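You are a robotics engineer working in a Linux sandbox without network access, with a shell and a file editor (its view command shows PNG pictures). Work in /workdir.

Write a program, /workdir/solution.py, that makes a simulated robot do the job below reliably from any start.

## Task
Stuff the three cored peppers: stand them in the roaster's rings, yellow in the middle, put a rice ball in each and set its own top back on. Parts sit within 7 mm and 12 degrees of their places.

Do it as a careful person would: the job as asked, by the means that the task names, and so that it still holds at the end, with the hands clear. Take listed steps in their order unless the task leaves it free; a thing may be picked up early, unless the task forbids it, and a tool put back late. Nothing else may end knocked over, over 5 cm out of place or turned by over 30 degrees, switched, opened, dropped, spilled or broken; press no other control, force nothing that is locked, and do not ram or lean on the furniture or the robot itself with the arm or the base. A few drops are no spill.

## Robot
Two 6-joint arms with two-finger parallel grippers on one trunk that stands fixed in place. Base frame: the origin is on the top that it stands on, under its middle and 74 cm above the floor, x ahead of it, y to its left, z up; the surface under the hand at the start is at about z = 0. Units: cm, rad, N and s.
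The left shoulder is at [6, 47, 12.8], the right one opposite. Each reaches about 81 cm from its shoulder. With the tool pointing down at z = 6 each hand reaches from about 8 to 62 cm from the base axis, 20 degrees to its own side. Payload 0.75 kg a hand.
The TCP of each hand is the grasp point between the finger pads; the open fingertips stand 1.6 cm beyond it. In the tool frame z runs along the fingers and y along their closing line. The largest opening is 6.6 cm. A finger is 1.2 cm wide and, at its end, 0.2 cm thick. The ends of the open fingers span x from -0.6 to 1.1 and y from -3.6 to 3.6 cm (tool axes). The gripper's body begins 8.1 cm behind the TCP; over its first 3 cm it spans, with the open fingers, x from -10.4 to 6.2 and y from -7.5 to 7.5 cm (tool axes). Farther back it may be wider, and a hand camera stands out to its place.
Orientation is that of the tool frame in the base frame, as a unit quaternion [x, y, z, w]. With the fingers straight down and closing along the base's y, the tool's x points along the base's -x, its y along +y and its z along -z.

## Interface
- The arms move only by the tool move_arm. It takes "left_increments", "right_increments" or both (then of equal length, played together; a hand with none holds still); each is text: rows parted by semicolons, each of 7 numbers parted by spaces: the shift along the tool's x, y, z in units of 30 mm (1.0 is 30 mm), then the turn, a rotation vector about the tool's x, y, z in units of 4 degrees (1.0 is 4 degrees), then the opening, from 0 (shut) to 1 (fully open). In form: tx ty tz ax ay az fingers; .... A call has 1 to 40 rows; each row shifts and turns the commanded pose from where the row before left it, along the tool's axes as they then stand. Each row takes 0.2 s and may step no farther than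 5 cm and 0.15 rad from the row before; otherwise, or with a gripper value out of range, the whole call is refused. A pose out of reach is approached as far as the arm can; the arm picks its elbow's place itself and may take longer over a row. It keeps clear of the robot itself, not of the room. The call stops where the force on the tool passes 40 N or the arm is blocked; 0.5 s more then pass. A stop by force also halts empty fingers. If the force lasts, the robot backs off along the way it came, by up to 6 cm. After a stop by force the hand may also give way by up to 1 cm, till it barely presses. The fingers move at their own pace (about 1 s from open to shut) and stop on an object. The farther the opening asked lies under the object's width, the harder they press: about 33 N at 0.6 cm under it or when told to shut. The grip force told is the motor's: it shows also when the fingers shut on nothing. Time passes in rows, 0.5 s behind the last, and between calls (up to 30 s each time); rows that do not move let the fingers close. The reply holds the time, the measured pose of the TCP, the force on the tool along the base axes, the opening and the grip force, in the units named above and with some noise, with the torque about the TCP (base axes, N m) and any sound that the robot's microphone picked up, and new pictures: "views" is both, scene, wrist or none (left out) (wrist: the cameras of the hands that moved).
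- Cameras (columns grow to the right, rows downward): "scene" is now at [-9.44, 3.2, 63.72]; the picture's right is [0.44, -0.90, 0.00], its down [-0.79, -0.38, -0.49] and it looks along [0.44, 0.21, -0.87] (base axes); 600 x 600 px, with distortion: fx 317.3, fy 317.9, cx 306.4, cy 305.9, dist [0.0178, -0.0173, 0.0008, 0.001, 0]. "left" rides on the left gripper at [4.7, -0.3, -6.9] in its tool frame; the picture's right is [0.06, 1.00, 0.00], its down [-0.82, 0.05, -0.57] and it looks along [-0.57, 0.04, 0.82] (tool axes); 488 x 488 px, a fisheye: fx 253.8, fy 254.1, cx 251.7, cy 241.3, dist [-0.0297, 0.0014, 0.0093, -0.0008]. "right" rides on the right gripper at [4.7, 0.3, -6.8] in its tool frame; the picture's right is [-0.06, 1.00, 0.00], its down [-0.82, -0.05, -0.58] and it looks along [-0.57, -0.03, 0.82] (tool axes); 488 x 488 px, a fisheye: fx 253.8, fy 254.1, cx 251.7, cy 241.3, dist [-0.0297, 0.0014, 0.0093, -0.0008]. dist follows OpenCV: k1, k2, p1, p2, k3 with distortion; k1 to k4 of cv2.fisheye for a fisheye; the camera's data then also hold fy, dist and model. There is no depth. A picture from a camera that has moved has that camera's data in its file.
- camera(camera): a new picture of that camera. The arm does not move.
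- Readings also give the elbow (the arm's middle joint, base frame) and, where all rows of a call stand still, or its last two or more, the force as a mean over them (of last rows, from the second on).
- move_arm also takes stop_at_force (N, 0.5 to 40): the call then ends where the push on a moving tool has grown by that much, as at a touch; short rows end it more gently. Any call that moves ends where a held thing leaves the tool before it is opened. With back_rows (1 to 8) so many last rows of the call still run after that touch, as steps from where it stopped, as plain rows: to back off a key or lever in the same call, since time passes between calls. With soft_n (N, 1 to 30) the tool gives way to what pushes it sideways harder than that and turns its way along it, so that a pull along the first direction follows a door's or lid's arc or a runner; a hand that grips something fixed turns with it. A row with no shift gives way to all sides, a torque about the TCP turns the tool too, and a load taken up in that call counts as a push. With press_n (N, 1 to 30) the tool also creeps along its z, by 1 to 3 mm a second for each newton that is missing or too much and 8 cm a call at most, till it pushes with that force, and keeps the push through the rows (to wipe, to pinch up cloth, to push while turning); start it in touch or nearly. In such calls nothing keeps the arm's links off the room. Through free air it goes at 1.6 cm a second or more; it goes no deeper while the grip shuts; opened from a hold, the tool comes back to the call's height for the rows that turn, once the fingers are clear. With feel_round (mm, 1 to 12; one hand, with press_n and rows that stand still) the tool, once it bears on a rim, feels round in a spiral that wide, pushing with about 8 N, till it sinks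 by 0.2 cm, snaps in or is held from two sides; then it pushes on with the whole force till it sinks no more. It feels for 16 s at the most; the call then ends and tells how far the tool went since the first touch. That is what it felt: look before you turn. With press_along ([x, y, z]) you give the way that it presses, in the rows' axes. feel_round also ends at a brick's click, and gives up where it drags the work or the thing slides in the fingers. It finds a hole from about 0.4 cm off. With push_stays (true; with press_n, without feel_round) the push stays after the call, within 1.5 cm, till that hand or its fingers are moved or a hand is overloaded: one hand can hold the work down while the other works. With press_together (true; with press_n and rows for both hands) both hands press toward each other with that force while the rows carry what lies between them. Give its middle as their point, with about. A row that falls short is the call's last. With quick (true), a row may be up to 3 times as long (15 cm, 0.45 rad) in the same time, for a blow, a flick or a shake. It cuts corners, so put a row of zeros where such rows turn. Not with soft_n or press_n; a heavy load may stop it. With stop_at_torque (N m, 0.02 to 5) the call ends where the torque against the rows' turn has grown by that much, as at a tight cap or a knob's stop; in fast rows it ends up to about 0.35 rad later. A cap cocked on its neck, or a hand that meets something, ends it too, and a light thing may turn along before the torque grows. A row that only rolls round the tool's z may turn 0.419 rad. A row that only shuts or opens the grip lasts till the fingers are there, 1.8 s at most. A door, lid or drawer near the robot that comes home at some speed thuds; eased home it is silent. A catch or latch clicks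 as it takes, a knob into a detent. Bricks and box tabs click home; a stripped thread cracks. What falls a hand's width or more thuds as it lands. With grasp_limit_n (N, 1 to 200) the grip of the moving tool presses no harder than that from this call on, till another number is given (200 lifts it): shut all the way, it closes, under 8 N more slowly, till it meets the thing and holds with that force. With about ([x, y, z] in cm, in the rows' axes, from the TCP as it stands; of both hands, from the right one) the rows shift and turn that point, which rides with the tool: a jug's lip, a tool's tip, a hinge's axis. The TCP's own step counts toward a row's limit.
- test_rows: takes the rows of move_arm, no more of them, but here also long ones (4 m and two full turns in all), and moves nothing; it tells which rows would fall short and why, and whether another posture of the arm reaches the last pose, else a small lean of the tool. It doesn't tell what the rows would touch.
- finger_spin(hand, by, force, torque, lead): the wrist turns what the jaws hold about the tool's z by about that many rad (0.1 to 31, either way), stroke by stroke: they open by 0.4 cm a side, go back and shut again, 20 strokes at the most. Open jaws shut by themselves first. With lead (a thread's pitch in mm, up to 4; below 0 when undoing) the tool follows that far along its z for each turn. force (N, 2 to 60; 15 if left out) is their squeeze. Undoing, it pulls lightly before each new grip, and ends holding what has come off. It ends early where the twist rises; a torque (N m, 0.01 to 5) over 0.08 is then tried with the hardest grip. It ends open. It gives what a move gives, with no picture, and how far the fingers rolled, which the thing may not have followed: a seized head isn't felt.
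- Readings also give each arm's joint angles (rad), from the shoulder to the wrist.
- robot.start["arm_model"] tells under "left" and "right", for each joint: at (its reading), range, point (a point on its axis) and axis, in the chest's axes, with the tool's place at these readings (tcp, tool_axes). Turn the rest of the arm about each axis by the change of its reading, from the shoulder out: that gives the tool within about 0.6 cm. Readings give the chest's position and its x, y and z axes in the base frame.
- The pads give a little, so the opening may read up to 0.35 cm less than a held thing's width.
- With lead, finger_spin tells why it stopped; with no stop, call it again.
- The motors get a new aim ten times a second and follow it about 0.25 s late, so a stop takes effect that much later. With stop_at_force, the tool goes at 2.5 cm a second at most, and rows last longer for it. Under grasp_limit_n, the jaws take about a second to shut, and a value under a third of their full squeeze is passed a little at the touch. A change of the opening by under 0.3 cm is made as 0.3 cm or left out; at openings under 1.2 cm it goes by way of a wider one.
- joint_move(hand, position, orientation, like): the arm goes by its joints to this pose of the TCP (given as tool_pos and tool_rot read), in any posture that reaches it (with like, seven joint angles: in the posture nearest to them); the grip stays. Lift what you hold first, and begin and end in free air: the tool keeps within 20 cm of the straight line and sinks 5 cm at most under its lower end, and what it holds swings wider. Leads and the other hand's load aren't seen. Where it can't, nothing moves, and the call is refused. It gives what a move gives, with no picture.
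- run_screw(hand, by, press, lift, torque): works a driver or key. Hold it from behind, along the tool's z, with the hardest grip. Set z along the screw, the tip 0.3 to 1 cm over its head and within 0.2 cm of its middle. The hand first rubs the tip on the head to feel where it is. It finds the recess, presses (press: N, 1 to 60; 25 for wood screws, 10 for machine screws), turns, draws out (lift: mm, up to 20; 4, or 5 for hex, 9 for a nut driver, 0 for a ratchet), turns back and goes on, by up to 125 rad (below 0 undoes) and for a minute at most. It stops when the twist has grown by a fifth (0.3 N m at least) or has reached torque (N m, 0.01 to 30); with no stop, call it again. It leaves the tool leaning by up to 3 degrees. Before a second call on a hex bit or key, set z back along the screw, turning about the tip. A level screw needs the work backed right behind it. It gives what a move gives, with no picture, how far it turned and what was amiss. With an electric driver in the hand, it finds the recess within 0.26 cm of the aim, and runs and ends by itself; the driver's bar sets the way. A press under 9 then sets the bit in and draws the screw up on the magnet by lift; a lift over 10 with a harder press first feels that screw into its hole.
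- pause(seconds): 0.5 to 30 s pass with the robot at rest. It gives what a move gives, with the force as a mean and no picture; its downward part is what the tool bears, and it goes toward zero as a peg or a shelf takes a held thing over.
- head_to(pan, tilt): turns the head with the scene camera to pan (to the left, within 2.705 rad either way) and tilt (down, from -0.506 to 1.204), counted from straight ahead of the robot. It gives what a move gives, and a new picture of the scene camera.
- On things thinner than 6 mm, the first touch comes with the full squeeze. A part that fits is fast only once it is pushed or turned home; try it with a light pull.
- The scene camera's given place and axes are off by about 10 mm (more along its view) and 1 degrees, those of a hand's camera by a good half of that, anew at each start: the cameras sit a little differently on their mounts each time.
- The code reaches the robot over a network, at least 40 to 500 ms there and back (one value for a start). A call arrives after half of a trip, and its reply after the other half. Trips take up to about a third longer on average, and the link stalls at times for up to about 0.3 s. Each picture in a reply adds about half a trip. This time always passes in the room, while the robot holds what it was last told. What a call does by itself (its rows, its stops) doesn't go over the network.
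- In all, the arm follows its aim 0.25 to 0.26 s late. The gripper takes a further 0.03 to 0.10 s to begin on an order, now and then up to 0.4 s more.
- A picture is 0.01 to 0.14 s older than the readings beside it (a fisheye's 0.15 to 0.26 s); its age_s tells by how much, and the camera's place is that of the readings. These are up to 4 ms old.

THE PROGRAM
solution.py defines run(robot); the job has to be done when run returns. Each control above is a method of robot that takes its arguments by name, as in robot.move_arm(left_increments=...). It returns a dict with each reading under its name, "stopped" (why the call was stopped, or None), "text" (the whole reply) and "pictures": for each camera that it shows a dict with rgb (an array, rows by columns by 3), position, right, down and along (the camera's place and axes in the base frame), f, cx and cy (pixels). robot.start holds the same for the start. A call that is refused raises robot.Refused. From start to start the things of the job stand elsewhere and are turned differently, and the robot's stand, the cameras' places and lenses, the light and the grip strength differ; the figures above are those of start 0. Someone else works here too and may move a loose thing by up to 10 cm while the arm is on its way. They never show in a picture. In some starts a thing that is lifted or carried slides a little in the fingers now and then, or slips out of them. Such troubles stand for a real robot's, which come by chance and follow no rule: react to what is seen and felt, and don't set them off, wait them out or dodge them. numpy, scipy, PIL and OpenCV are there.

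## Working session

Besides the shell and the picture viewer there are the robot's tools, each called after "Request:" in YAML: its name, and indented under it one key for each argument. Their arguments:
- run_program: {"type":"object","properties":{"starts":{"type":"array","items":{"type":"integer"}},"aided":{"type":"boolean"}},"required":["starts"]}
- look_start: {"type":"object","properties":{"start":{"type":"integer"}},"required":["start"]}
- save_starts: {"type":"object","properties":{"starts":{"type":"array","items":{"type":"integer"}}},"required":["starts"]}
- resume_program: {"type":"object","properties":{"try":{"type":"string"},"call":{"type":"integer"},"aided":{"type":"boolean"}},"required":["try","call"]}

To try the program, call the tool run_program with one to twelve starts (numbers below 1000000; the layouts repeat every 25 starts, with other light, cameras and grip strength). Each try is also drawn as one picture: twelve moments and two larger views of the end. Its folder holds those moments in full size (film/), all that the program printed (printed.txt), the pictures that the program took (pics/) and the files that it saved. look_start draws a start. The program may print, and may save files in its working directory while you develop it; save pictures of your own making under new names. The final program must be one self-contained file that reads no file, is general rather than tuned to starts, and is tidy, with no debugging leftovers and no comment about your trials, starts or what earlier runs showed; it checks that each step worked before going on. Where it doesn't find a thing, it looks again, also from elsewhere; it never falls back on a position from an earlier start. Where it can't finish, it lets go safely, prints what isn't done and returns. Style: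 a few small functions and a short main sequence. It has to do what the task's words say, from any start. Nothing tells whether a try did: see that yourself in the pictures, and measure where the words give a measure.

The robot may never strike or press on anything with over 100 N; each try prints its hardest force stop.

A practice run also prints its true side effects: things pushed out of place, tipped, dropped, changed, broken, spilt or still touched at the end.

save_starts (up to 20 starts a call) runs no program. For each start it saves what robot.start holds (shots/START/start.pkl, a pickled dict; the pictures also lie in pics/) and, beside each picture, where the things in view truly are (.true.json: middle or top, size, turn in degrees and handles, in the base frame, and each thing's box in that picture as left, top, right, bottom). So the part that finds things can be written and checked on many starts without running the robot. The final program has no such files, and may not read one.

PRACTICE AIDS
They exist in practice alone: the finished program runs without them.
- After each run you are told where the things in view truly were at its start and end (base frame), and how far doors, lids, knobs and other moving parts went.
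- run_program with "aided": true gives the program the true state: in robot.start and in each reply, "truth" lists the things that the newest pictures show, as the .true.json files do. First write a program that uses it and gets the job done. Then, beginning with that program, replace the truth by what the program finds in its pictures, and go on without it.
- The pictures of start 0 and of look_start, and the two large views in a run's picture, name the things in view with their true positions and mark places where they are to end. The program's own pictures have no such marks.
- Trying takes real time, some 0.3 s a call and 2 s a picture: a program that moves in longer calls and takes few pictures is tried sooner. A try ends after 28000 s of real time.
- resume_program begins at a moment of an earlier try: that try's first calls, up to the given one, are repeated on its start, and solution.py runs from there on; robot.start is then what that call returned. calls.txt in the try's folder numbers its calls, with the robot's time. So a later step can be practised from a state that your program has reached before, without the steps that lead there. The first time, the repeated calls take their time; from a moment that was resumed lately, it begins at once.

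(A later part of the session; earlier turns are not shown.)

```bash
cd /workdir/dev; cat src/g_job.py
```

```text
# ---------------------------------------------------------------- knowing the table

# Tool poses (x, y, z, then yaw, pitch and lean in degrees) that show the arm's work area from many sides.
ROUND = [shift(x, y, z) @ turn(Z, yaw * DEG) @ turn(Y, pitch * DEG) @ turn(X, lean * DEG) @ DOWN
         for x, y, z, yaw, pitch, lean in (
             (41, 31, 20, -90, 30, 0), (27, 46, 18, -120, 20, -20), (27, 52, 19, -75, 30, -10),
             (41, 51, 20, -90, 20, 20), (47, 46, 17, 10, -10, 0), (49, 45, 20, 150, 20, 0),
             (25, 14, 15, 105, 40, 0), (38, 5, 17, 90, 30, 10), (22, 4, 20, -15, 20, -30),
             (12, 17, 21, -75, 10, 10), (12, 20, 18, 150, 40, -30), (29, 8, 19, -180, 20, -10))]
NEARBY = {'pepper': [0.5, 0.5, 0.1, 0.03, 0.03, 0.3], 'top': [0.5, 0.5, 0.1, 0.03, 0.03, 0.3],
          'ball': [0.5, 0.5, 0.04, 0.001, 0.001, 0.001], 'roaster': [1, 1, 0.03, 0.003, 0.003, 0.2]}
IN_HAND = {'pepper': [0.3, 0.15, 0.3, 0.08, 0.15, 0.1], 'top': [0.12, 0.08, 0.12, 0.08, 0.1, 0.15],
           'ball': [0.2, 0.2, 0.1, 0.001, 0.001, 0.001]}


def squared(grip, hold):
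    """A held thing's pose in the tool frame, once the pads have turned its sides square to them."""
    axis = (grip @ hold.axis)[:3, 2]
    pose = shift(*PAD) @ twist(np.r_[0, 0, 0, np.cross(axis, axis * [1, 0, 1])]) @ shift(*-PAD) @ grip
    return shift(y=-(pose @ hold.axis)[1, 3]) @ pose


class Table:
    """What is known about the things on the table, and the looking that keeps it true."""

    def __init__(self, robot):
        self.robot, self.arm = robot, Arm(robot)
        self.things, self.room, self.round_views = [], [], []
        self.tint, self.scene_tint, self.scene_nudge = None, None, np.zeros(6)
        self.held, self.grip = None, None

    def get(self, kind, colour=None):
        return next((t for t in self.things if t.kind == kind and colour in (None, t.colour)), None)

    def cover_of(self, pepper):
        """The top that lies on this pepper, if any."""
        mouth = moved(pepper.pose, np.array([[0, 0, PEPPER_HEIGHT + 0.7]]))
        return next((t for t in self.things if t.kind == 'top' and t is not self.held and norm(t.middle - mouth) < 2.5), None)

    def space(self, opening=None, ignoring=None):
        """The arm's surroundings, for the present opening and load unless told otherwise."""
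        roaster = self.get('roaster')
        in_pan = ignoring not in (None, self.held) and ignoring.over(roaster) and ignoring.middle[2] < 5
        low = [s for t in self.things if t not in (self.held, ignoring)
               for s in ([solid(part, t.pose) for part in ROASTER_PARTS] if in_pan and t is roaster else t.solids)]
        load = None
        if self.held and self.held is not ignoring:
            spheres = LOAD_SPHERES[self.held.kind]
            load = np.c_[moved(self.grip, spheres[:, :3]), spheres[:, 3]]
        return Space(self.arm.calibration, self.room + [HEAD_POLE], low, opening or self.arm.width, load)

    def look(self):
        picture = self.arm.picture()
        if self.held:
            self.held.pose = self.arm.tool @ self.grip
        return View(picture, self.tint, self.arm.joints, self.arm.width, self.arm.calibration)

    def overview(self):
        picture = self.robot.camera(camera='scene')['pictures']['scene']
        if self.scene_tint is None:
            self.scene_tint = table_colour([picture])
        view = View(picture, self.scene_tint, self.arm.joints, self.arm.width, self.arm.calibration)
        view.nudge = self.scene_nudge
        view.place(self.arm.calibration)
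        return view

    def look_from(self, tool):
        self.arm.travel(tool, self.space())
        view = self.look()
        if self.held:
            view.cover(moved(self.held.pose, SURFACE[self.held.kind]), 25)
        return view

    def look_at(self, spot, count, used=(), away=16):
        """These views, and so many more of a spot from other sides."""
        views = list(used)
        for _ in range(count):
            views.append(self.look_from(viewpoint(self.space(), self.arm.joints, spot, views, self.held, away)))
        return views

    def get_bearings(self):
        """Make a round of pictures, calibrate on them, and find the room and the things."""
        shots = []
        for tool in ROUND:
            self.arm.travel(tool, self.space())
            shots.append((self.arm.picture(), self.arm.joints, self.arm.width))
        self.tint = table_colour([picture for picture, _, _ in shots])
        views = [View(picture, self.tint, joints, width, self.arm.calibration) for picture, joints, width in shots]
        views.append(self.overview())
        roaster = sight_roaster(views)
        calibration = calibrate(self.arm.calibration, views, [roaster], (4, 4, 3, 2, 1, 0.5))
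        room = find_room(views)
        calibration = calibrate(calibration, views, search_all(views, [roaster], room, slack=4), (2, 1.2, 0.6, 0.3))
        things = search_all(views, [roaster], room)
        calibration = calibrate(calibration, views, things, (0.4, 0.2, 0.15))
        if len(things) < 6 or min(agreement(views, things), agreement(views[:-1], [roaster])) < 0.5:
            raise Trouble('the pictures of the round do not agree')
        self.arm.calibration, self.scene_nudge = calibration, views[-1].nudge
        self.things, self.room, self.round_views = things, find_room(views), views
        self.clear_up_doubts(views)

    def survey(self, spot):
        """Look over the table again: round the spot where something went amiss, and if need be everywhere."""
        views = self.look_at(spot, 3, away=26)
        views += self.look_at(self.get('roaster').middle, 2, away=26) + [self.overview()]
        if not self.recheck(views) or lacking(self.things):
            self.round_views = [self.look_from(tool) for tool in ROUND] + [self.overview()]
            views = views + self.round_views
            if not self.recheck(views):
                raise Trouble('the roaster is not found')
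        self.clear_up_doubts(views)

    def recheck(self, views):
        """Keep what these views confirm or cannot show, and search them for the rest; false without the roaster."""
        roaster = self.get('roaster')
        if not self.confirm(roaster, views) and not self.follow_roaster(views):
            return False
        for kinds in (('top', 'ball'), ('pepper',)):
            for thing in [t for t in self.things if t.kind in kinds and t is not self.held]:
                covered = thing.kind == 'pepper' and self.cover_of(thing)
                if not covered and not self.confirm(thing, views):
                    self.things.remove(thing)
            self.things = search_all(views, self.things, self.room)
        return True

    def follow_roaster(self, views):
        """Find the roaster at a new place, taking along what stands in it."""
        roaster = self.get('roaster')
        pose = sight_roaster(views, self.room).pose
        change = min(pose @ QUARTERS[::2] @ inv(roaster.pose), key=lambda c: abs(yaw_of(c)))
        load = [Thing(t.kind, t.colour, t.pose) for t in self.things if t is not self.held and t.over(roaster)]
        copy = Thing('roaster', 'blue', change @ roaster.pose)
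        for thing in load:
            thing.pose = change @ thing.pose
        if fit(copy, [v for v in views if v.on_hand], load[1:], RESTING, (3, 2, 1, 0.5, 0.25, 0.15)) < 0.35:
            return False
        change, roaster.strictness = copy.pose @ inv(roaster.pose), 1.0
        for thing in [t for t in self.things if t is not self.held and t.over(roaster)]:
            thing.pose = change @ thing.pose
        return True

    def confirm(self, thing, views):
        """Refit a thing where it is believed to be; false if the views show that it is not there."""
        others = [s for t in self.things if t is not thing and t.kind != 'roaster' for s in t.solids]
        near = [view for view in views if view.on_hand and norm(view.eye - thing.middle) < 40]
        near = best_views(near, thing.middle, self.room + others * (thing.kind == 'ball'), 6)
        if sum(m.expected for m in matches(near, thing, self.things, 0.2)) < (80 if thing.kind == 'roaster' else 24):
            return thing.kind != 'roaster'
        before = thing.pose
        for looseness, enough in ((0.08, 0.45), (1, 0.25 if thing.accepted and thing.kind == 'top' else 0.45)):
            share = fit(thing, near, self.things, looseness * np.array(NEARBY[thing.kind]), slack=2)
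            note('confirm', thing, before, share)
            there = share >= enough and not crown_missing(thing, near)
            unmoved = thing.accepted and norm(step_between(before, thing.pose) * [1, 1, 1, 3, 3, 1]) < 0.45
            if unmoved or not there:
                thing.pose = before
            if there:
                return True
        return False

    def clear_up_doubts(self, views):
        """Take a closer look at what was seen poorly, and at anything that might be a missing thing."""
        looked = []
        for _ in range(3):
            for thing in self.things:
                close = [v for v in best_views(views, thing.middle, self.room) if norm(v.eye - thing.middle) < 32]
                thing.well_seen |= (thing.kind == 'roaster' or len(close) >= (3 if tilt_of(thing.pose) > 0.5 else 2)
                                    or any(norm(spot - thing.middle) < 4 for spot in looked))
            spots = [t.middle for t in self.things if not t.well_seen]
            for colour in sorted({colour for _, colour in lacking(self.things)}):
                hints = unexplained(votes(views, [colour], SEARCH_HEIGHTS, self.room)[colour], colour, self.things)
                spots += [hint for hint in hints if all(norm(hint - spot) > 4 for spot in spots + looked)][:1]
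            if not spots:
                return
            for spot in spots:
                views = views + self.look_at(spot, 3)
            looked += spots
            self.things = search_all(views, [t for t in self.things if t.well_seen], self.room)

    def track(self, thing, views, turns=(0,)):
        """Measure a thing afresh from close by, starting from each of these turns about its axis."""
        if sum(m.expected for m in matches(views, thing, self.things, 0.2)) < 12:
            return
        before, fits = thing.pose, []
        for angle in turns:
            thing.pose = before @ turn(Z, angle * DEG)
            fits.append((fit(thing, views, self.things, NEARBY[thing.kind], (1.0, 0.5, 0.25, 0.15)), thing.pose))
        share, thing.pose = max(fits, key=lambda result: result[0])
        note('track', thing, before, share)
        if share < 0.42 * thing.strictness or gap_between(before, thing.pose, 0) > 1.5 or crown_missing(thing, views):
            thing.pose = before
            raise thing.alarm()

    def check_hold(self):
        """Look how the held thing lies in the fingers now, and that the roaster has stayed put; gives the view."""
        view, thing = self.look(), self.held
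        if not self.holds():
            raise Trouble(f'the {thing.name} is not held')
        points = sum(m.expected for m in matches([view], thing, self.things, 0.2)) + 4
        guesses = [(self.grip, 0.2, 0), (squared(self.grip, HOLDS[thing.way]), 0.2, 1), (self.grip, 1, 4),
                   (self.grip, 2.5, 6), (shift(z=1.2) @ self.grip, 2.5, 8)]
        best_worth, best_pose = 0.3, thing.pose
        for grip, looseness, doubt in guesses[:3:2] if thing.kind == 'ball' else guesses:
            before = thing.pose = self.arm.tool @ grip
            share = fit(thing, [view], self.things, looseness * np.array(IN_HAND[thing.kind]),
                        np.maximum(looseness * np.array([1, 0.6, 0.2, 0.1, 0]), 0.15), pivot=inv(grip) @ shift(*PAD))
            note('hold', thing, before, share)
            if share - doubt / points > best_worth:
                best_worth, best_pose = share - doubt / points, thing.pose
            if share > 0.7:
                break
        thing.pose, self.grip = best_pose, inv(self.arm.tool) @ best_pose
        for match in matches([view], self.get('roaster'), self.things, 0.4):
            note('witness', match.thing, match.expected, match.agreeing(3) / match.expected)
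            if match.expected > 40 and match.agreeing(3) < 0.3 * match.thing.strictness * match.expected:
                raise match.thing.alarm()
        return view

    def holds(self):
        low, high = HOLDS[self.held.way].widths
        return low < self.arm.width < high


# ---------------------------------------------------------------- doing the job

AIMED_AT, GOOD_ENOUGH, ALLOWED = (0.43, 7.5 * DEG), (0.58, 10 * DEG), (0.7, 12 * DEG)


def misfit(thing, place):
    """How far a thing's middle is from a place's axis, how far above it, and by what angle it is off."""
    pose = inv(place) @ thing.pose
    middle = pose @ [0, 0, MIDDLE[thing.kind], 1]
    turned = (yaw_of(pose) + np.pi / 4) % (np.pi / 2) - np.pi / 4
    return np.hypot(*middle[:2]), pose[2, 3], np.hypot(tilt_of(pose), turned)


def mouth_of(pepper):
    return shift(*(pepper.pose @ [0, 0, PEPPER_HEIGHT, 1])[:3]) @ turn(Z, yaw_of(pepper.pose))


class Job(Table):
    """Where the things belong, and the steps that bring them there."""

    def __init__(self, robot):
        super().__init__(robot)
        self.spurned = []

    def rings(self, colour):
        """Places in the roaster that are right for this pepper and not taken by another."""
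        places = self.get('roaster').pose @ shift(RING_SPACING * np.array([0] if colour == 'yellow' else [-1, 1]), z=PAN_FLOOR)
        others = [t for t in self.things if t.kind == 'pepper' and t.colour != colour and t is not self.held]
        return np.array([p for p in places if all(misfit(t, p)[0] > 2 for t in others)] or places)

    def in_place(self, thing, tolerance):
        pepper = thing and self.get('pepper', thing.colour)
        if not pepper or thing is self.held:
            return False
        places = self.rings(thing.colour) if thing is pepper else [mouth_of(pepper)]
        return any(aside < tolerance[0] and abs(above) < 0.6 and turned < tolerance[1]
                   for aside, above, turned in (misfit(thing, place) for place in places))

    def support(self, thing):
        """What a thing goes into or onto; None while that is not ready for it."""
        if thing.kind == 'pepper':
            return self.get('roaster')
        peppers = [t for t in self.things if t.kind == 'pepper' and t.accepted]
        if thing.kind == 'top':
            return next((t for t in peppers if t.colour == thing.colour and t.filled), None)
        return max((t for t in peppers if not t.filled), key=lambda t: norm(t.middle - thing.middle), default=None)

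    def next_thing(self):
        """What has to be moved next, or None when all is in place."""
        for thing in self.things:
            thing.accepted = self.in_place(thing, GOOD_ENOUGH if thing.accepted or thing.tries > 2 else AIMED_AT)
        for kind in ('pepper', 'ball', 'top'):
            due = [t for t in self.things if t.kind == kind and not t.accepted]
            covers = [self.cover_of(t) for t in self.things if t.kind == 'pepper' and not (t.accepted and t.filled)]
            due = [t for t in due if self.support(t)]
            if any(covers):
                return next(filter(None, covers))
            if due:
                return min(due, key=lambda t: (t.tries // 3, not t.over(self.get('roaster')), tilt_of(t.pose) < 45 * DEG))
            if kind in dict(lacking(self.things)):
                raise Trouble(f'a {kind} is not found')
        return None

    def goals(self, thing, support):
        """The poses in which a thing may be let go at its place, and how much each is disliked."""
        if thing.kind == 'pepper':
            return (self.rings(thing.colour)[:, None] @ QUARTERS).reshape(-1, 4, 4), 0
        if thing.kind == 'top':
            return mouth_of(support) @ QUARTERS, 0
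        height, around = grid((0.75, 1.1, 1.5), np.arange(12) * np.pi / 6)
        return mouth_of(support) @ shift(z=height) @ turn(Z, around), 2 * (height - 0.75)

    def rests(self, thing):
        """Poses on a bare part of the table in which a thing can be set down, to be taken anew."""
        attitudes_, dislike = np.stack([np.eye(4), shift(*-thing.pose[:3, 3]) @ thing.pose]), np.array([0, 12.0])
        if thing.kind != 'ball':
            rolls = np.arange(12) * np.pi / 6
            attitudes_ = np.r_[attitudes_, turn(Y, (81 if thing.kind == 'pepper' else 50) * DEG) @ turn(Z, rolls)]
            dislike = np.r_[dislike, 1.5 + 1.5 * abs(np.sin(2 * rolls)) + 6 * (tilt_of(thing.pose) < 45 * DEG)]
        attitudes_ = attitudes_ @ shift(z=-MIDDLE[thing.kind])
        attitudes_[:, 2, 3] -= moved(attitudes_, SURFACE[thing.kind])[..., 2].min(1)
        spots = np.array(bare_spots(self.round_views, self.space(ignoring=thing).solids))
        poses = spots[:, None, None] @ turn(Z, np.arange(12) * np.pi / 6)[:, None] @ attitudes_
        homeward = (SHOULDER - poses[..., :3, 3])[..., :2]
        askew = 1 - (poses[..., :2, 2] * homeward).sum(-1) / norm(homeward, axis=-1)
        return poses.reshape(-1, 4, 4), (dislike + 4 * askew * (tilt_of(poses) > 60 * DEG)).ravel()

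    def options(self, thing, support):
        """All poses in which a thing may be let go, first those at its place, and how much each is disliked."""
        goals, dislike = self.goals(thing, support) if support else (np.zeros((0, 4, 4)), 0)
        rests, rest_dislike = self.rests(thing)
        rest_dislike += 4.5 + thing.times_rested * np.random.default_rng(thing.times_rested).uniform(2.5, 4.5, len(rests))
        return np.r_[goals, rests], np.r_[np.zeros(len(goals)) + dislike, rest_dislike], len(goals)

    def plan(self, thing):
        """The grasp with which to take a thing: to its place if that can be done, else to a rest."""
        goals, dislike, _ = self.options(thing, self.support(thing))
        space = self.space(HOLDS[thing.way].opening, thing)
        offers = (transfers(space, thing, goals[dislike < most], dislike[dislike < most], self.spurned) for most in (8, 99))
        for grasp in itertools.islice(itertools.chain.from_iterable(offers), 60):
            tool = thing.pose @ grasp
            inward = shift(*0.3 * (SHOULDER[:2] - tool[:2, 3]) / norm(SHOULDER[:2] - tool[:2, 3]))
            if self.arm.reaches([tool @ shift(z=-BACK_OFF), tool, inward @ tool, shift(z=LIFT) @ tool], self.space()):
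                note('plan', thing, grasp, 0)
                return grasp
        raise Trouble(f'no way to take the {thing.name}')

    def approach(self, thing):
        """Bring the hand before a thing and measure it from there, till that bears the plan out; gives the grasp."""
        for _ in range(3):
            grasp = self.plan(thing)
            planned = thing.pose @ grasp
            self.arm.travel(planned @ shift(z=-BACK_OFF), self.space())
            self.track(thing, [self.look()])
            if gap_between(planned, thing.pose @ grasp, 5) < 0.7:
                break
        return grasp

    def pick(self, thing):
        thing.tries += 1
        thing.way = 'upturned top' if thing.kind == 'top' and tilt_of(thing.pose) > 70 * DEG else thing.kind
        arm, hold = self.arm, HOLDS[thing.way]
        arm.set_opening(hold.opening)
        grasp = self.approach(thing)
        tool = thing.pose @ grasp
        self.spurned.append(tool)
        arm.settle(tool @ shift(z=-BACK_OFF + 1), 2)
        arm.slide(tool)
        arm.settle(tool)
        self.track(thing, [self.look()])
        tool = shift(*((thing.pose @ grasp - tool) @ [*PAD, 1])[:3]) @ tool
        arm.settle(tool, 2)
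        if gap_between(arm.tool, tool, 0) > 0.45:
            raise Trouble(f'the hand does not get to the {thing.name}')
        arm.set_opening(0, grasp_limit_n=hold.force)
        self.held, self.grip = thing, inv(arm.tool) @ thing.pose
        arm.slide(shift(z=LIFT) @ arm.tool)
        self.check_hold()
        self.spurned.pop()

    def choose(self, support):
        """Where to let the held thing go: gives a function for that pose, and the thing that it depends on."""
        thing = self.held
        goals, dislike, at_place = self.options(thing, support)
        tools = goals @ inv(self.grip)
        cost = effort(self.space(min(self.arm.width + 0.8, FULL_OPENING), thing), tools) + dislike
        cost += 0.1 * abs(self.arm.calibration.joints(tools) - self.arm.joints).sum(1)
        best = np.argmin(cost)
        if not np.isfinite(cost[best]):
            raise Trouble(f'nowhere to set the {thing.name} down')
        return (lambda: self.goals(thing, support)[0][best], support) if best < at_place else (lambda: goals[best], None)

    def put(self, aside=False):
        arm, thing, grip = self.arm, self.held, self.grip
        goal, support = self.choose(None if aside else self.support(thing))
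        if support:
            self.go_to_sight(goal())
            self.track(support, [self.check_hold()])
        arm.travel(shift(z=LIFT * (1 if thing.kind == 'pepper' else 0.5)) @ goal() @ inv(self.grip), self.space(), 1.5)
        self.check_hold()
        if norm(step_between(grip, self.grip) * [1, 1, 1, 4, 4, 2]) > 1.3:
            raise Trouble(f'the {thing.name} has slid in the fingers')
        arm.slide(shift(z=0.7) @ goal() @ inv(self.grip))
        arm.settle(shift(z=0.7) @ goal() @ inv(self.grip))
        self.check_hold()
        arm.settle(shift(z=0.08) @ goal() @ inv(self.grip), 2)
        thing.pose = arm.tool @ self.grip
        note('put', thing, goal(), step_between(thing.pose, goal()))
        arm.set_opening(arm.width + (0.7 if thing.kind == 'ball' else 1.4))
        thing.pose, self.held = goal(), None
        thing.times_rested += not support
        if support and thing.kind == 'ball':
            self.things.remove(thing)
        arm.slide(arm.tool @ shift(z=-BACK_OFF))
        arm.set_opening(FULL_OPENING)
        self.inspect(thing, support)

    def go_to_sight(self, goal):
        """Bring the held thing near its goal, so that the camera sees the goal past it."""
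        tool = goal @ inv(self.grip)
        tool[:3, 3] = goal[:3, 3] + [0, 0, RING_HEIGHT * (self.held.kind == 'pepper')]
        aside, ahead = grid((5.2, 3, 0), (9, 11, 14))
        tools, space = tool @ shift(-aside, 0, -ahead), self.space()
        free = space.clearance(self.arm.calibration.joints(tools))
        self.arm.travel(tools[np.argmax(np.minimum(free, 1.0))], space, 2.0)

    def inspect(self, thing, support):
        """See how a thing that was just let go has come to rest."""
        views = self.look_at(thing.middle, 1 + (thing.kind == 'top'), [self.look()])
        if support and thing.kind == 'ball':
            look_into(support, views, self.things)
            if not support.filled:
                raise Trouble('the rice ball is not in the pepper')
        else:
            self.track(thing, views, (0, -18, 18))
            if thing.kind == 'top':
                face_stem(thing, views)

    def back_off(self):
        """After a mishap: find out whether the thing is still held, and get the hand up and clear."""
        arm = self.arm
        arm.send([arm.command] * 6)
        if self.held and not self.holds():
            self.things.remove(self.held)
            self.held = None
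        if not self.held:
            arm.set_opening(max(arm.width + 0.8, 2))
        if self.space().height(arm.tool) < CRUISING_HEIGHT:
            ways = np.array([way for length in (LIFT, LIFT / 2, 0) for way in
                             (shift(z=length) @ arm.tool, arm.tool @ shift(z=-length))[::1 if self.held else -1]])
            arm.slide(ways[np.argmax(np.minimum(self.space().clearance(arm.calibration.joints(ways), grace=0.2), 0.3))])
        if not self.held:
            arm.set_opening(FULL_OPENING)

    def final_check(self):
        """Look at the filled roaster from three sides; true if everything still sits right."""
        if not self.recheck(self.look_at(self.get('roaster').middle + [0, 0, 5], 3, away=20)):
            raise Trouble('the roaster is not where it was')
        return self.next_thing() is None

    def undone(self):
        peppers = [self.get('pepper', colour) for colour in COLOURS]
        return [f'{colour} pepper: {what}' for colour, pepper in zip(COLOURS, peppers) for what, done in (
            ('not in its ring', self.in_place(pepper, ALLOWED)),
            ('no rice ball', pepper and pepper.filled),
            ('top not on', self.in_place(self.get('top', colour), ALLOWED))) if not done]


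RIGHT_HAND_ASIDE = [32, -42, 25]


def work(job):
    """Move one thing after another, looking over the table again after any mishap."""
    mishaps, upset = 0, False
    for _ in range(36):
        try:
            if upset:
                spot = np.r_[job.arm.tool[:2, 3], 2]
                job.back_off()
                if job.things:
                    job.survey(spot)
            if not job.things:
                job.get_bearings()
            upset = False
            if not job.held:
                thing = job.next_thing()
                if thing is None:
                    if job.final_check():
                        return
                    continue
                job.pick(thing)
            job.put()
        except (Trouble, job.robot.Refused) as trouble:
            print(f'Looking again: {trouble}')
            mishaps, upset = mishaps + 1, True
            if mishaps > 12:
                return


def leave(job):
    """Set down whatever is still held, and take the hand away from the things."""
    for step in (job.back_off, lambda: job.held and job.put(aside=True), lambda: job.arm.travel(ROUND[0], job.space())):
        try:
            step()
        except (Trouble, job.robot.Refused) as trouble:
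            print(f'While leaving: {trouble}')


def run(robot):
    job = Job(robot)
    try:
        robot.joint_move(hand='right', position=RIGHT_HAND_ASIDE, orientation=[0, 1, 0, 0])
        work(job)
    except Exception as error:
        print(f'Stopping: {error!r}')
    leave(job)
    print('Not done: ' + '; '.join(job.undone()) if job.undone() else 'Done.')
```

```bash
cd /workdir/dev; cat src/a_geom.py src/b_kin.py src/c_things.py
```

```text
"""Stuff three cored peppers, working with the left arm and the camera on its hand.

The arm's readings are some degrees off, so a round of pictures first calibrates arm and camera.
Every thing is measured by fitting the outline of its known shape to the pictures.
Lengths are in cm, angles in rad, and poses are 4 x 4 matrices in the base frame.
"""
import collections
import functools
import itertools

import cv2
import numpy as np
from numpy.linalg import inv, norm
from scipy.ndimage import gaussian_filter, gaussian_filter1d
from scipy.spatial.transform import Rotation

DEG = np.pi / 180
X, Y, Z = 0, 1, 2


class Trouble(Exception):
    """A step did not work out; the table has to be looked over before going on."""


# ---------------------------------------------------------------- poses

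def shift(x=0.0, y=0.0, z=0.0):
    offset = np.stack(np.broadcast_arrays(x, y, z), -1)
    pose = np.tile(np.eye(4), offset.shape[:-1] + (1, 1))
    pose[..., :3, 3] = offset
    return pose


def turn(axis, angle):
    i, j = (axis + 1) % 3, (axis + 2) % 3
    pose = np.tile(np.eye(4), np.shape(angle) + (1, 1))
    pose[..., i, i] = pose[..., j, j] = np.cos(angle)
    pose[..., j, i] = np.sin(angle)
    pose[..., i, j] = -pose[..., j, i]
    return pose


def twist(step):
    """The pose that shifts by step[:3] and turns by the rotation vector step[3:]."""
    pose = shift(*step[:3])
    pose[:3, :3] = Rotation.from_rotvec(step[3:]).as_matrix()
    return pose


def step_between(start, end):
    """Shift and rotation vector from one pose to another, in the axes of the first."""
    change = inv(start) @ end
    return np.r_[change[:3, 3], Rotation.from_matrix(change[:3, :3]).as_rotvec()]


def gap_between(start, end, lever):
    """How far apart two poses are, with their turn counted on a lever of this length."""
    return norm(step_between(start, end) * np.repeat([1, lever], 3))


def moved(pose, points):
    return points @ np.swapaxes(pose[..., :3, :3], -1, -2) + pose[..., None, :3, 3]


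def tilt_of(pose):
    return np.arccos(np.clip(pose[..., 2, 2], -1, 1))


def yaw_of(pose):
    return np.arctan2(pose[1, 0] - pose[0, 1], pose[0, 0] + pose[1, 1])


def grid(*axes):
    """All combinations of the given values, one array for each axis."""
    return [a.ravel() for a in np.meshgrid(*axes, indexing='ij')]


def in_parts(function, array, size):
    """Apply a function to a long array part by part, to spare memory."""
    return np.concatenate([function(array[k:k + size]) for k in range(0, len(array) or 1, size)])


def sigmoid(x):
    return 1 / (1 + np.exp(-np.clip(x, -30, 30)))


# ---------------------------------------------------------------- convex solids

DIRECTIONS = np.array([d for d in itertools.product((-1, 0, 1), repeat=3) if any(d)])
DIRECTIONS = DIRECTIONS / norm(DIRECTIONS, axis=1, keepdims=True)


def solid(points, pose=np.eye(4)):
    """The bounding planes of a convex solid round points that are given in a pose's frame."""
    normals = DIRECTIONS @ pose[:3, :3].T
    return np.c_[normals, (moved(pose, points) @ normals.T).max(0)].astype(np.float32)


def box(xs, ys, zs):
    return np.stack(grid(xs, ys, zs), 1)


def drum(radius, zs):
    angle, z = grid(np.arange(16) * np.pi / 8, zs)
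    return np.c_[radius * np.cos(angle), radius * np.sin(angle), z]


def distance(points, solids):
    """How far points are from the nearest of the solids (never too large a figure)."""
    def nearest(part):
        part, gap = part.T.astype(np.float32), np.full(len(part), np.inf, np.float32)
        for planes in solids:
            np.minimum(gap, (planes[:, :3] @ part - planes[:, 3:]).max(0), out=gap)
        return gap

    return in_parts(nearest, points.reshape(-1, 3), 8000).reshape(points.shape[:-1])


def crosses(eye, points, planes, beyond=False):
    """Whether the sight lines to these points (or also beyond them) pass through a solid."""
    slope = (points - eye) @ planes[:, :3].T
    reach = (planes[:, 3] - planes[:, :3] @ eye) / np.where(abs(slope) < 1e-9, 1e-9, slope)
    enter = np.where(slope <= -1e-9, reach, 0).max(-1)
    leave = np.where(slope > -1e-9, reach, np.inf).min(-1)
    return (enter < leave) & (leave > 0) & (beyond | (enter < 1))


def rod(start, end, radius, count):
    """A row of spheres (x, y, z, radius)."""
    return np.c_[np.linspace(start, end, count), np.full(count, radius)]


# ---------------------------------------------------------------- the left arm's geometry

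SHOULDER = np.array([6.0, 47.0, 12.8])
UPPER_ARM = np.array([5.96, 0.0, 30.01])
FOREARM, HAND = 30.0, 19.97
LOWEST = np.array([-2.0, -1.7, 0.6, -2.6, 0.25, -2.85])
HIGHEST = np.array([2.2, 1.15, 3.0, 2.6, 2.15, 2.85])
FULL_OPENING = 6.6
PAD = np.array([0.28, 0.0, 0.9])
DOWN = turn(Y, np.pi)
QUARTERS = turn(Z, np.arange(4) * np.pi / 2)


def link_poses(joints):
    """Poses of upper arm, forearm and tool."""
    q = np.moveaxis(joints, -1, 0)
    upper = shift(*SHOULDER) @ turn(Z, -q[0]) @ turn(Y, q[1])
    fore = upper @ shift(*UPPER_ARM) @ turn(Y, q[2])
    wrist = fore @ shift(z=FOREARM) @ turn(Z, -q[3]) @ turn(Y, q[4])
    return upper, fore, wrist @ turn(Z, -q[5]) @ shift(z=HAND)


def tool_pose(joints):
    return link_poses(joints)[2]


def joints_for(tool):
    """Elbow-up joint angles for tool poses; out of reach the elbow comes out straight."""
    x, y, z = np.moveaxis(tool[..., :3, 3] - HAND * tool[..., :3, 2] - SHOULDER, -1, 0)
    upper, bend = norm(UPPER_ARM), np.arctan2(UPPER_ARM[0], UPPER_ARM[2])
    span = np.sqrt(x * x + y * y + z * z)
    lean = np.arctan2(np.hypot(x, y), z)
    near = lean - np.arccos(np.clip((upper ** 2 + span ** 2 - FOREARM ** 2) / (2 * upper * span), -1, 1))
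    far = lean + np.arccos(np.clip((FOREARM ** 2 + span ** 2 - upper ** 2) / (2 * FOREARM * span), -1, 1))
    waist = -np.arctan2(y, x)
    w = turn(Y, -far) @ turn(Z, waist) @ tool
    return np.stack([waist, near - bend, far - near + bend, -np.arctan2(w[..., 1, 2], w[..., 0, 2]),
                     tilt_of(w), -np.arctan2(w[..., 2, 1], -w[..., 2, 0])], -1)


def limit_margins(joints):
    """How far each joint is from the nearer end of its range."""
    return np.minimum(joints - LOWEST, HIGHEST - joints)


class Calibration:
    """How the arm and its camera truly lie: joint offsets, sag, the arm's footing and the camera's mount."""
    SPREAD = np.r_[[0.015] * 3, 0.05, 0.02, 0.05, [0.007] * 4, 0.3, [0.006] * 2, [0.4, 0.4, 0.8], [0.01] * 3]

    def __init__(self, values=np.zeros(19)):
        self.values = values
        self.offsets, self.sag = values[:6], values[6:10]
        self.footing = shift(*SHOULDER) @ twist(np.r_[0, 0, values[10:13], 0]) @ shift(*-SHOULDER)
        self.mount = twist(values[13:])

    def joint_errors(self, joints):
        q = np.moveaxis(joints, -1, 0)
        fore = q[1] + q[2]
        hand = np.sin(fore) * np.cos(q[4]) + np.cos(fore) * np.cos(q[3]) * np.sin(q[4])
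        elbow = np.sin(fore) + 0.3 * hand
        loads = [np.sin(q[1] + 0.2) + 0.7 * elbow, elbow, np.sin(fore) * np.sin(q[3]) * np.sin(q[4]),
                 np.sin(fore) * np.cos(q[3]) * np.cos(q[4]) + np.cos(fore) * np.sin(q[4])]
        errors = np.zeros_like(joints) + self.offsets
        errors[..., 1:5] += np.stack(loads, -1) * self.sag
        return errors

    def links(self, joints):
        return [self.footing @ pose for pose in link_poses(joints + self.joint_errors(joints))]

    def tool(self, joints):
        return self.links(joints)[2]

    def joints(self, tool):
        true = joints_for(inv(self.footing) @ tool)
        return true - self.joint_errors(true - self.joint_errors(true))


OWN_BASE = [solid(drum(11, (0, 2.5)), shift(*SHOULDER[:2])), solid(drum(7.8, (0, 16)), shift(*SHOULDER[:2]))]
# The robot itself refuses to bring the hand, as it reads it, into these.
KEEP_OUT = [solid(drum(11.6, (0, 3.3)), shift(*SHOULDER[:2])), solid(drum(10.2, (0, 8.4)), shift(*SHOULDER[:2])),
            solid(box((-14, 6), (36.6, 57.4), (0, 8.6)))]
HEAD_POLE = solid(drum(5, (0, 80)), turn(Y, -11 * DEG))
UPPER_ARM_SPHERES = np.r_[rod((0, 0, 10), (0, 0, 24), 2.8, 4), rod((1, 0, 29), UPPER_ARM, 4.2, 2)]
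UPPER_ARM_BOX = solid(box((-4, 4), (-4.8, 4.8), (0, 32)))
FOREARM_SPHERES = rod((0, 0, 5), (0, 0, FOREARM), 3.6, 7)
GRIPPER_SPHERES = np.r_[rod((0, -6.1, -8.5), (0, 6.1, -8.5), 1.9, 7),
                        rod((4.9, 0, -8.2), (3.5, 0, -10.5), 1.6, 2),
                        rod((-1.8, 0, -11.4), (0, 0, -HAND), 3.5, 4),
                        rod((-9, -0.8, -11.6), (-9, 0.8, -11.6), 2.8, 2),
                        rod((-6, 0, -12), (-6, 0, -12), 2.4, 1)]


def finger_corners(opening, back):
    """Corners of both fingers' cross-sections this far back from their tips: side, section, corner, xyz."""
    back = np.asarray(back, float)[:, None]
    inner = opening / 2 + 0.09 * back
    outer = inner + np.minimum(0.2 + 0.39 * back, 2.3)
    half = np.minimum(0.55 + 0.35 * back, 2.6)
    x, y = PAD[X] + half * [1, 1, -1, -1], np.where([True, False, False, True], inner, outer)
    return np.stack([np.stack(np.broadcast_arrays(x, side * y, 1.6 - back), -1) for side in (-1, 1)])


def hand_spheres(opening):
    """Spheres in the tool frame that outline gripper and fingers."""
    corners = finger_corners(opening, [0, 1.2, 2.6, 4.2, 6])
    points = np.r_[corners.reshape(-1, 3), corners[:, 2:, 1:3].mean(2).reshape(-1, 3)]
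    return np.r_[GRIPPER_SPHERES, np.c_[points, np.zeros(len(points))]]


# ---------------------------------------------------------------- the things

COLOURS = ('yellow', 'red', 'green')
PEPPER_HEIGHT, BALL_RADIUS, BALL_SEAT = 5.5, 1.68, 2.35
RING_SPACING, RING_RADIUS, RING_HEIGHT, PAN_FLOOR = 8.22, 3.37, 3.06, 0.4
PAN_HALF, PAN_CORNER, PAN_HEIGHT = np.array([13.71, 5.37]), 1.78, 2.02


def lobed(radii, heights, lobes=(), rows=22, columns=96):
    """Surface points of a body with this profile and a four-lobed section, notched on its x and y axes."""
    along = np.r_[0, np.cumsum(np.hypot(np.diff(radii), np.diff(heights)))]
    s, angle = grid(np.linspace(0, along[-1], rows), np.arange(columns) * 2 * np.pi / columns)
    r = np.interp(s, along, radii) * (1 + sum(c * np.cos(4 * (k + 1) * angle) for k, c in enumerate(lobes)))
    return np.c_[r * np.cos(angle), r * np.sin(angle), np.interp(s, along, heights)]


def pan_outline():
    angle = np.arange(4)[:, None] * np.pi / 2 + np.linspace(0, np.pi / 2, 8)
    corners = np.array([[1, 1], [-1, 1], [-1, -1], [1, -1]])[:, None] * (PAN_HALF - PAN_CORNER)
    loop = (corners + PAN_CORNER * np.stack([np.cos(angle), np.sin(angle)], -1)).reshape(-1, 2)
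    loop = np.r_[loop, loop[:1]]
    along = np.r_[0, np.cumsum(norm(np.diff(loop, axis=0), axis=1))]
    s = np.linspace(0, along[-1], 96, endpoint=False)
    return np.c_[np.interp(s, along, loop[:, 0]), np.interp(s, along, loop[:, 1]), np.full(96, PAN_HEIGHT)]


PEPPER_LOBES = (-0.05, -0.011, -0.003, -0.003)
ARC = np.linspace(0, np.pi, 19)
SURFACE = {
    'pepper': lobed([1.53, 1.8, 2.04, 2.26, 2.4, 2.52, 2.63, 2.7, 2.78, 2.83],
                    [0, 0.15, 0.4, 0.8, 1.4, 2.2, 3, 4, 4.8, PEPPER_HEIGHT], PEPPER_LOBES, 28),
    'top': lobed([2.7, 2.74, 2.67, 2.47, 2.14, 1.8], [0, 0.36, 0.79, 1.12, 1.32, 1.44],
                 (-0.057, -0.014, -0.006, -0.003), 12),
    'ball': lobed(BALL_RADIUS * np.sin(ARC), -1.76 * np.cos(ARC), rows=30, columns=64),
    'roaster': np.r_[pan_outline(), pan_outline() * [1, 1, 0]]}
STEM = np.r_[drum(0.9, (1.4,)), drum(1.2, (3.9,))]
STEM_END = np.array([0, 0.75, 3.78])
STEM_GRIP = shift(z=1.5) @ turn(X, -18 * DEG) @ shift(z=1.3)
INNER_RIM = lobed([2.83, 2.83], [PEPPER_HEIGHT] * 2, PEPPER_LOBES, 1, 48)
INNER_RIM[:, :2] *= 1 - 0.445 / norm(INNER_RIM[:, :2], axis=1, keepdims=True)
RINGS = [lobed([RING_RADIUS] * 2, [RING_HEIGHT] * 2, (), 1, 40) + [k * RING_SPACING, 0, 0] for k in (-1, 0, 1)]
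ROASTER_PARTS = [box(xs, ys, (0, PAN_HEIGHT)) for side in (-1, 1) for xs, ys in (
    (side * (PAN_HALF[0] - [0, 0.4]), PAN_HALF[1] * np.array([-1, 1])),
    (PAN_HALF[0] * np.array([-1, 1]), side * (PAN_HALF[1] - [0, 0.4])))]
ROASTER_PARTS += [moved(shift(k * RING_SPACING) @ turn(Z, j * np.pi / 4), box((3.1, 3.45), (-1.3, 1.3), (0, RING_HEIGHT)))
                  for k in (-1, 0, 1) for j in range(8)]
MIDDLE = {'pepper': 3.0, 'top': 0.7, 'ball': 0.0, 'roaster': 1.5}


class Thing:
    """A pepper, top, loose rice ball or the roaster. The frame is at its foot, a ball's at its middle."""

    def __init__(self, kind, colour, pose):
        self.kind, self.colour, self.pose = kind, colour, pose
        self.well_seen = self.accepted = self.filled = False
        self.tries, self.times_rested, self.way, self.strictness = 0, 0, kind, 1.0
        self.name = {'ball': 'rice ball', 'roaster': 'roaster'}.get(kind, f'{colour} {kind}')

    @property
    def middle(self):
        return (self.pose @ [0, 0, MIDDLE[self.kind], 1])[:3]

    @property
    def body(self):
        return solid(SURFACE[self.kind][::3], self.pose)

    @property
    def solids(self):
        extra = {'top': STEM, 'roaster': np.concatenate(RINGS) * 1.04}
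        return [self.body] + ([solid(extra[self.kind], self.pose)] if self.kind in extra else [])

    def alarm(self):
        """The trouble of not seeing it in its place; should it prove to be there, less evidence will do next time."""
        self.strictness = max(self.strictness - 0.25, 0.4)
        return Trouble(f'the {self.name} is not where it was')

    def over(self, roaster):
        return (abs((inv(roaster.pose) @ [*self.middle, 1])[:2]) < PAN_HALF).all()
```

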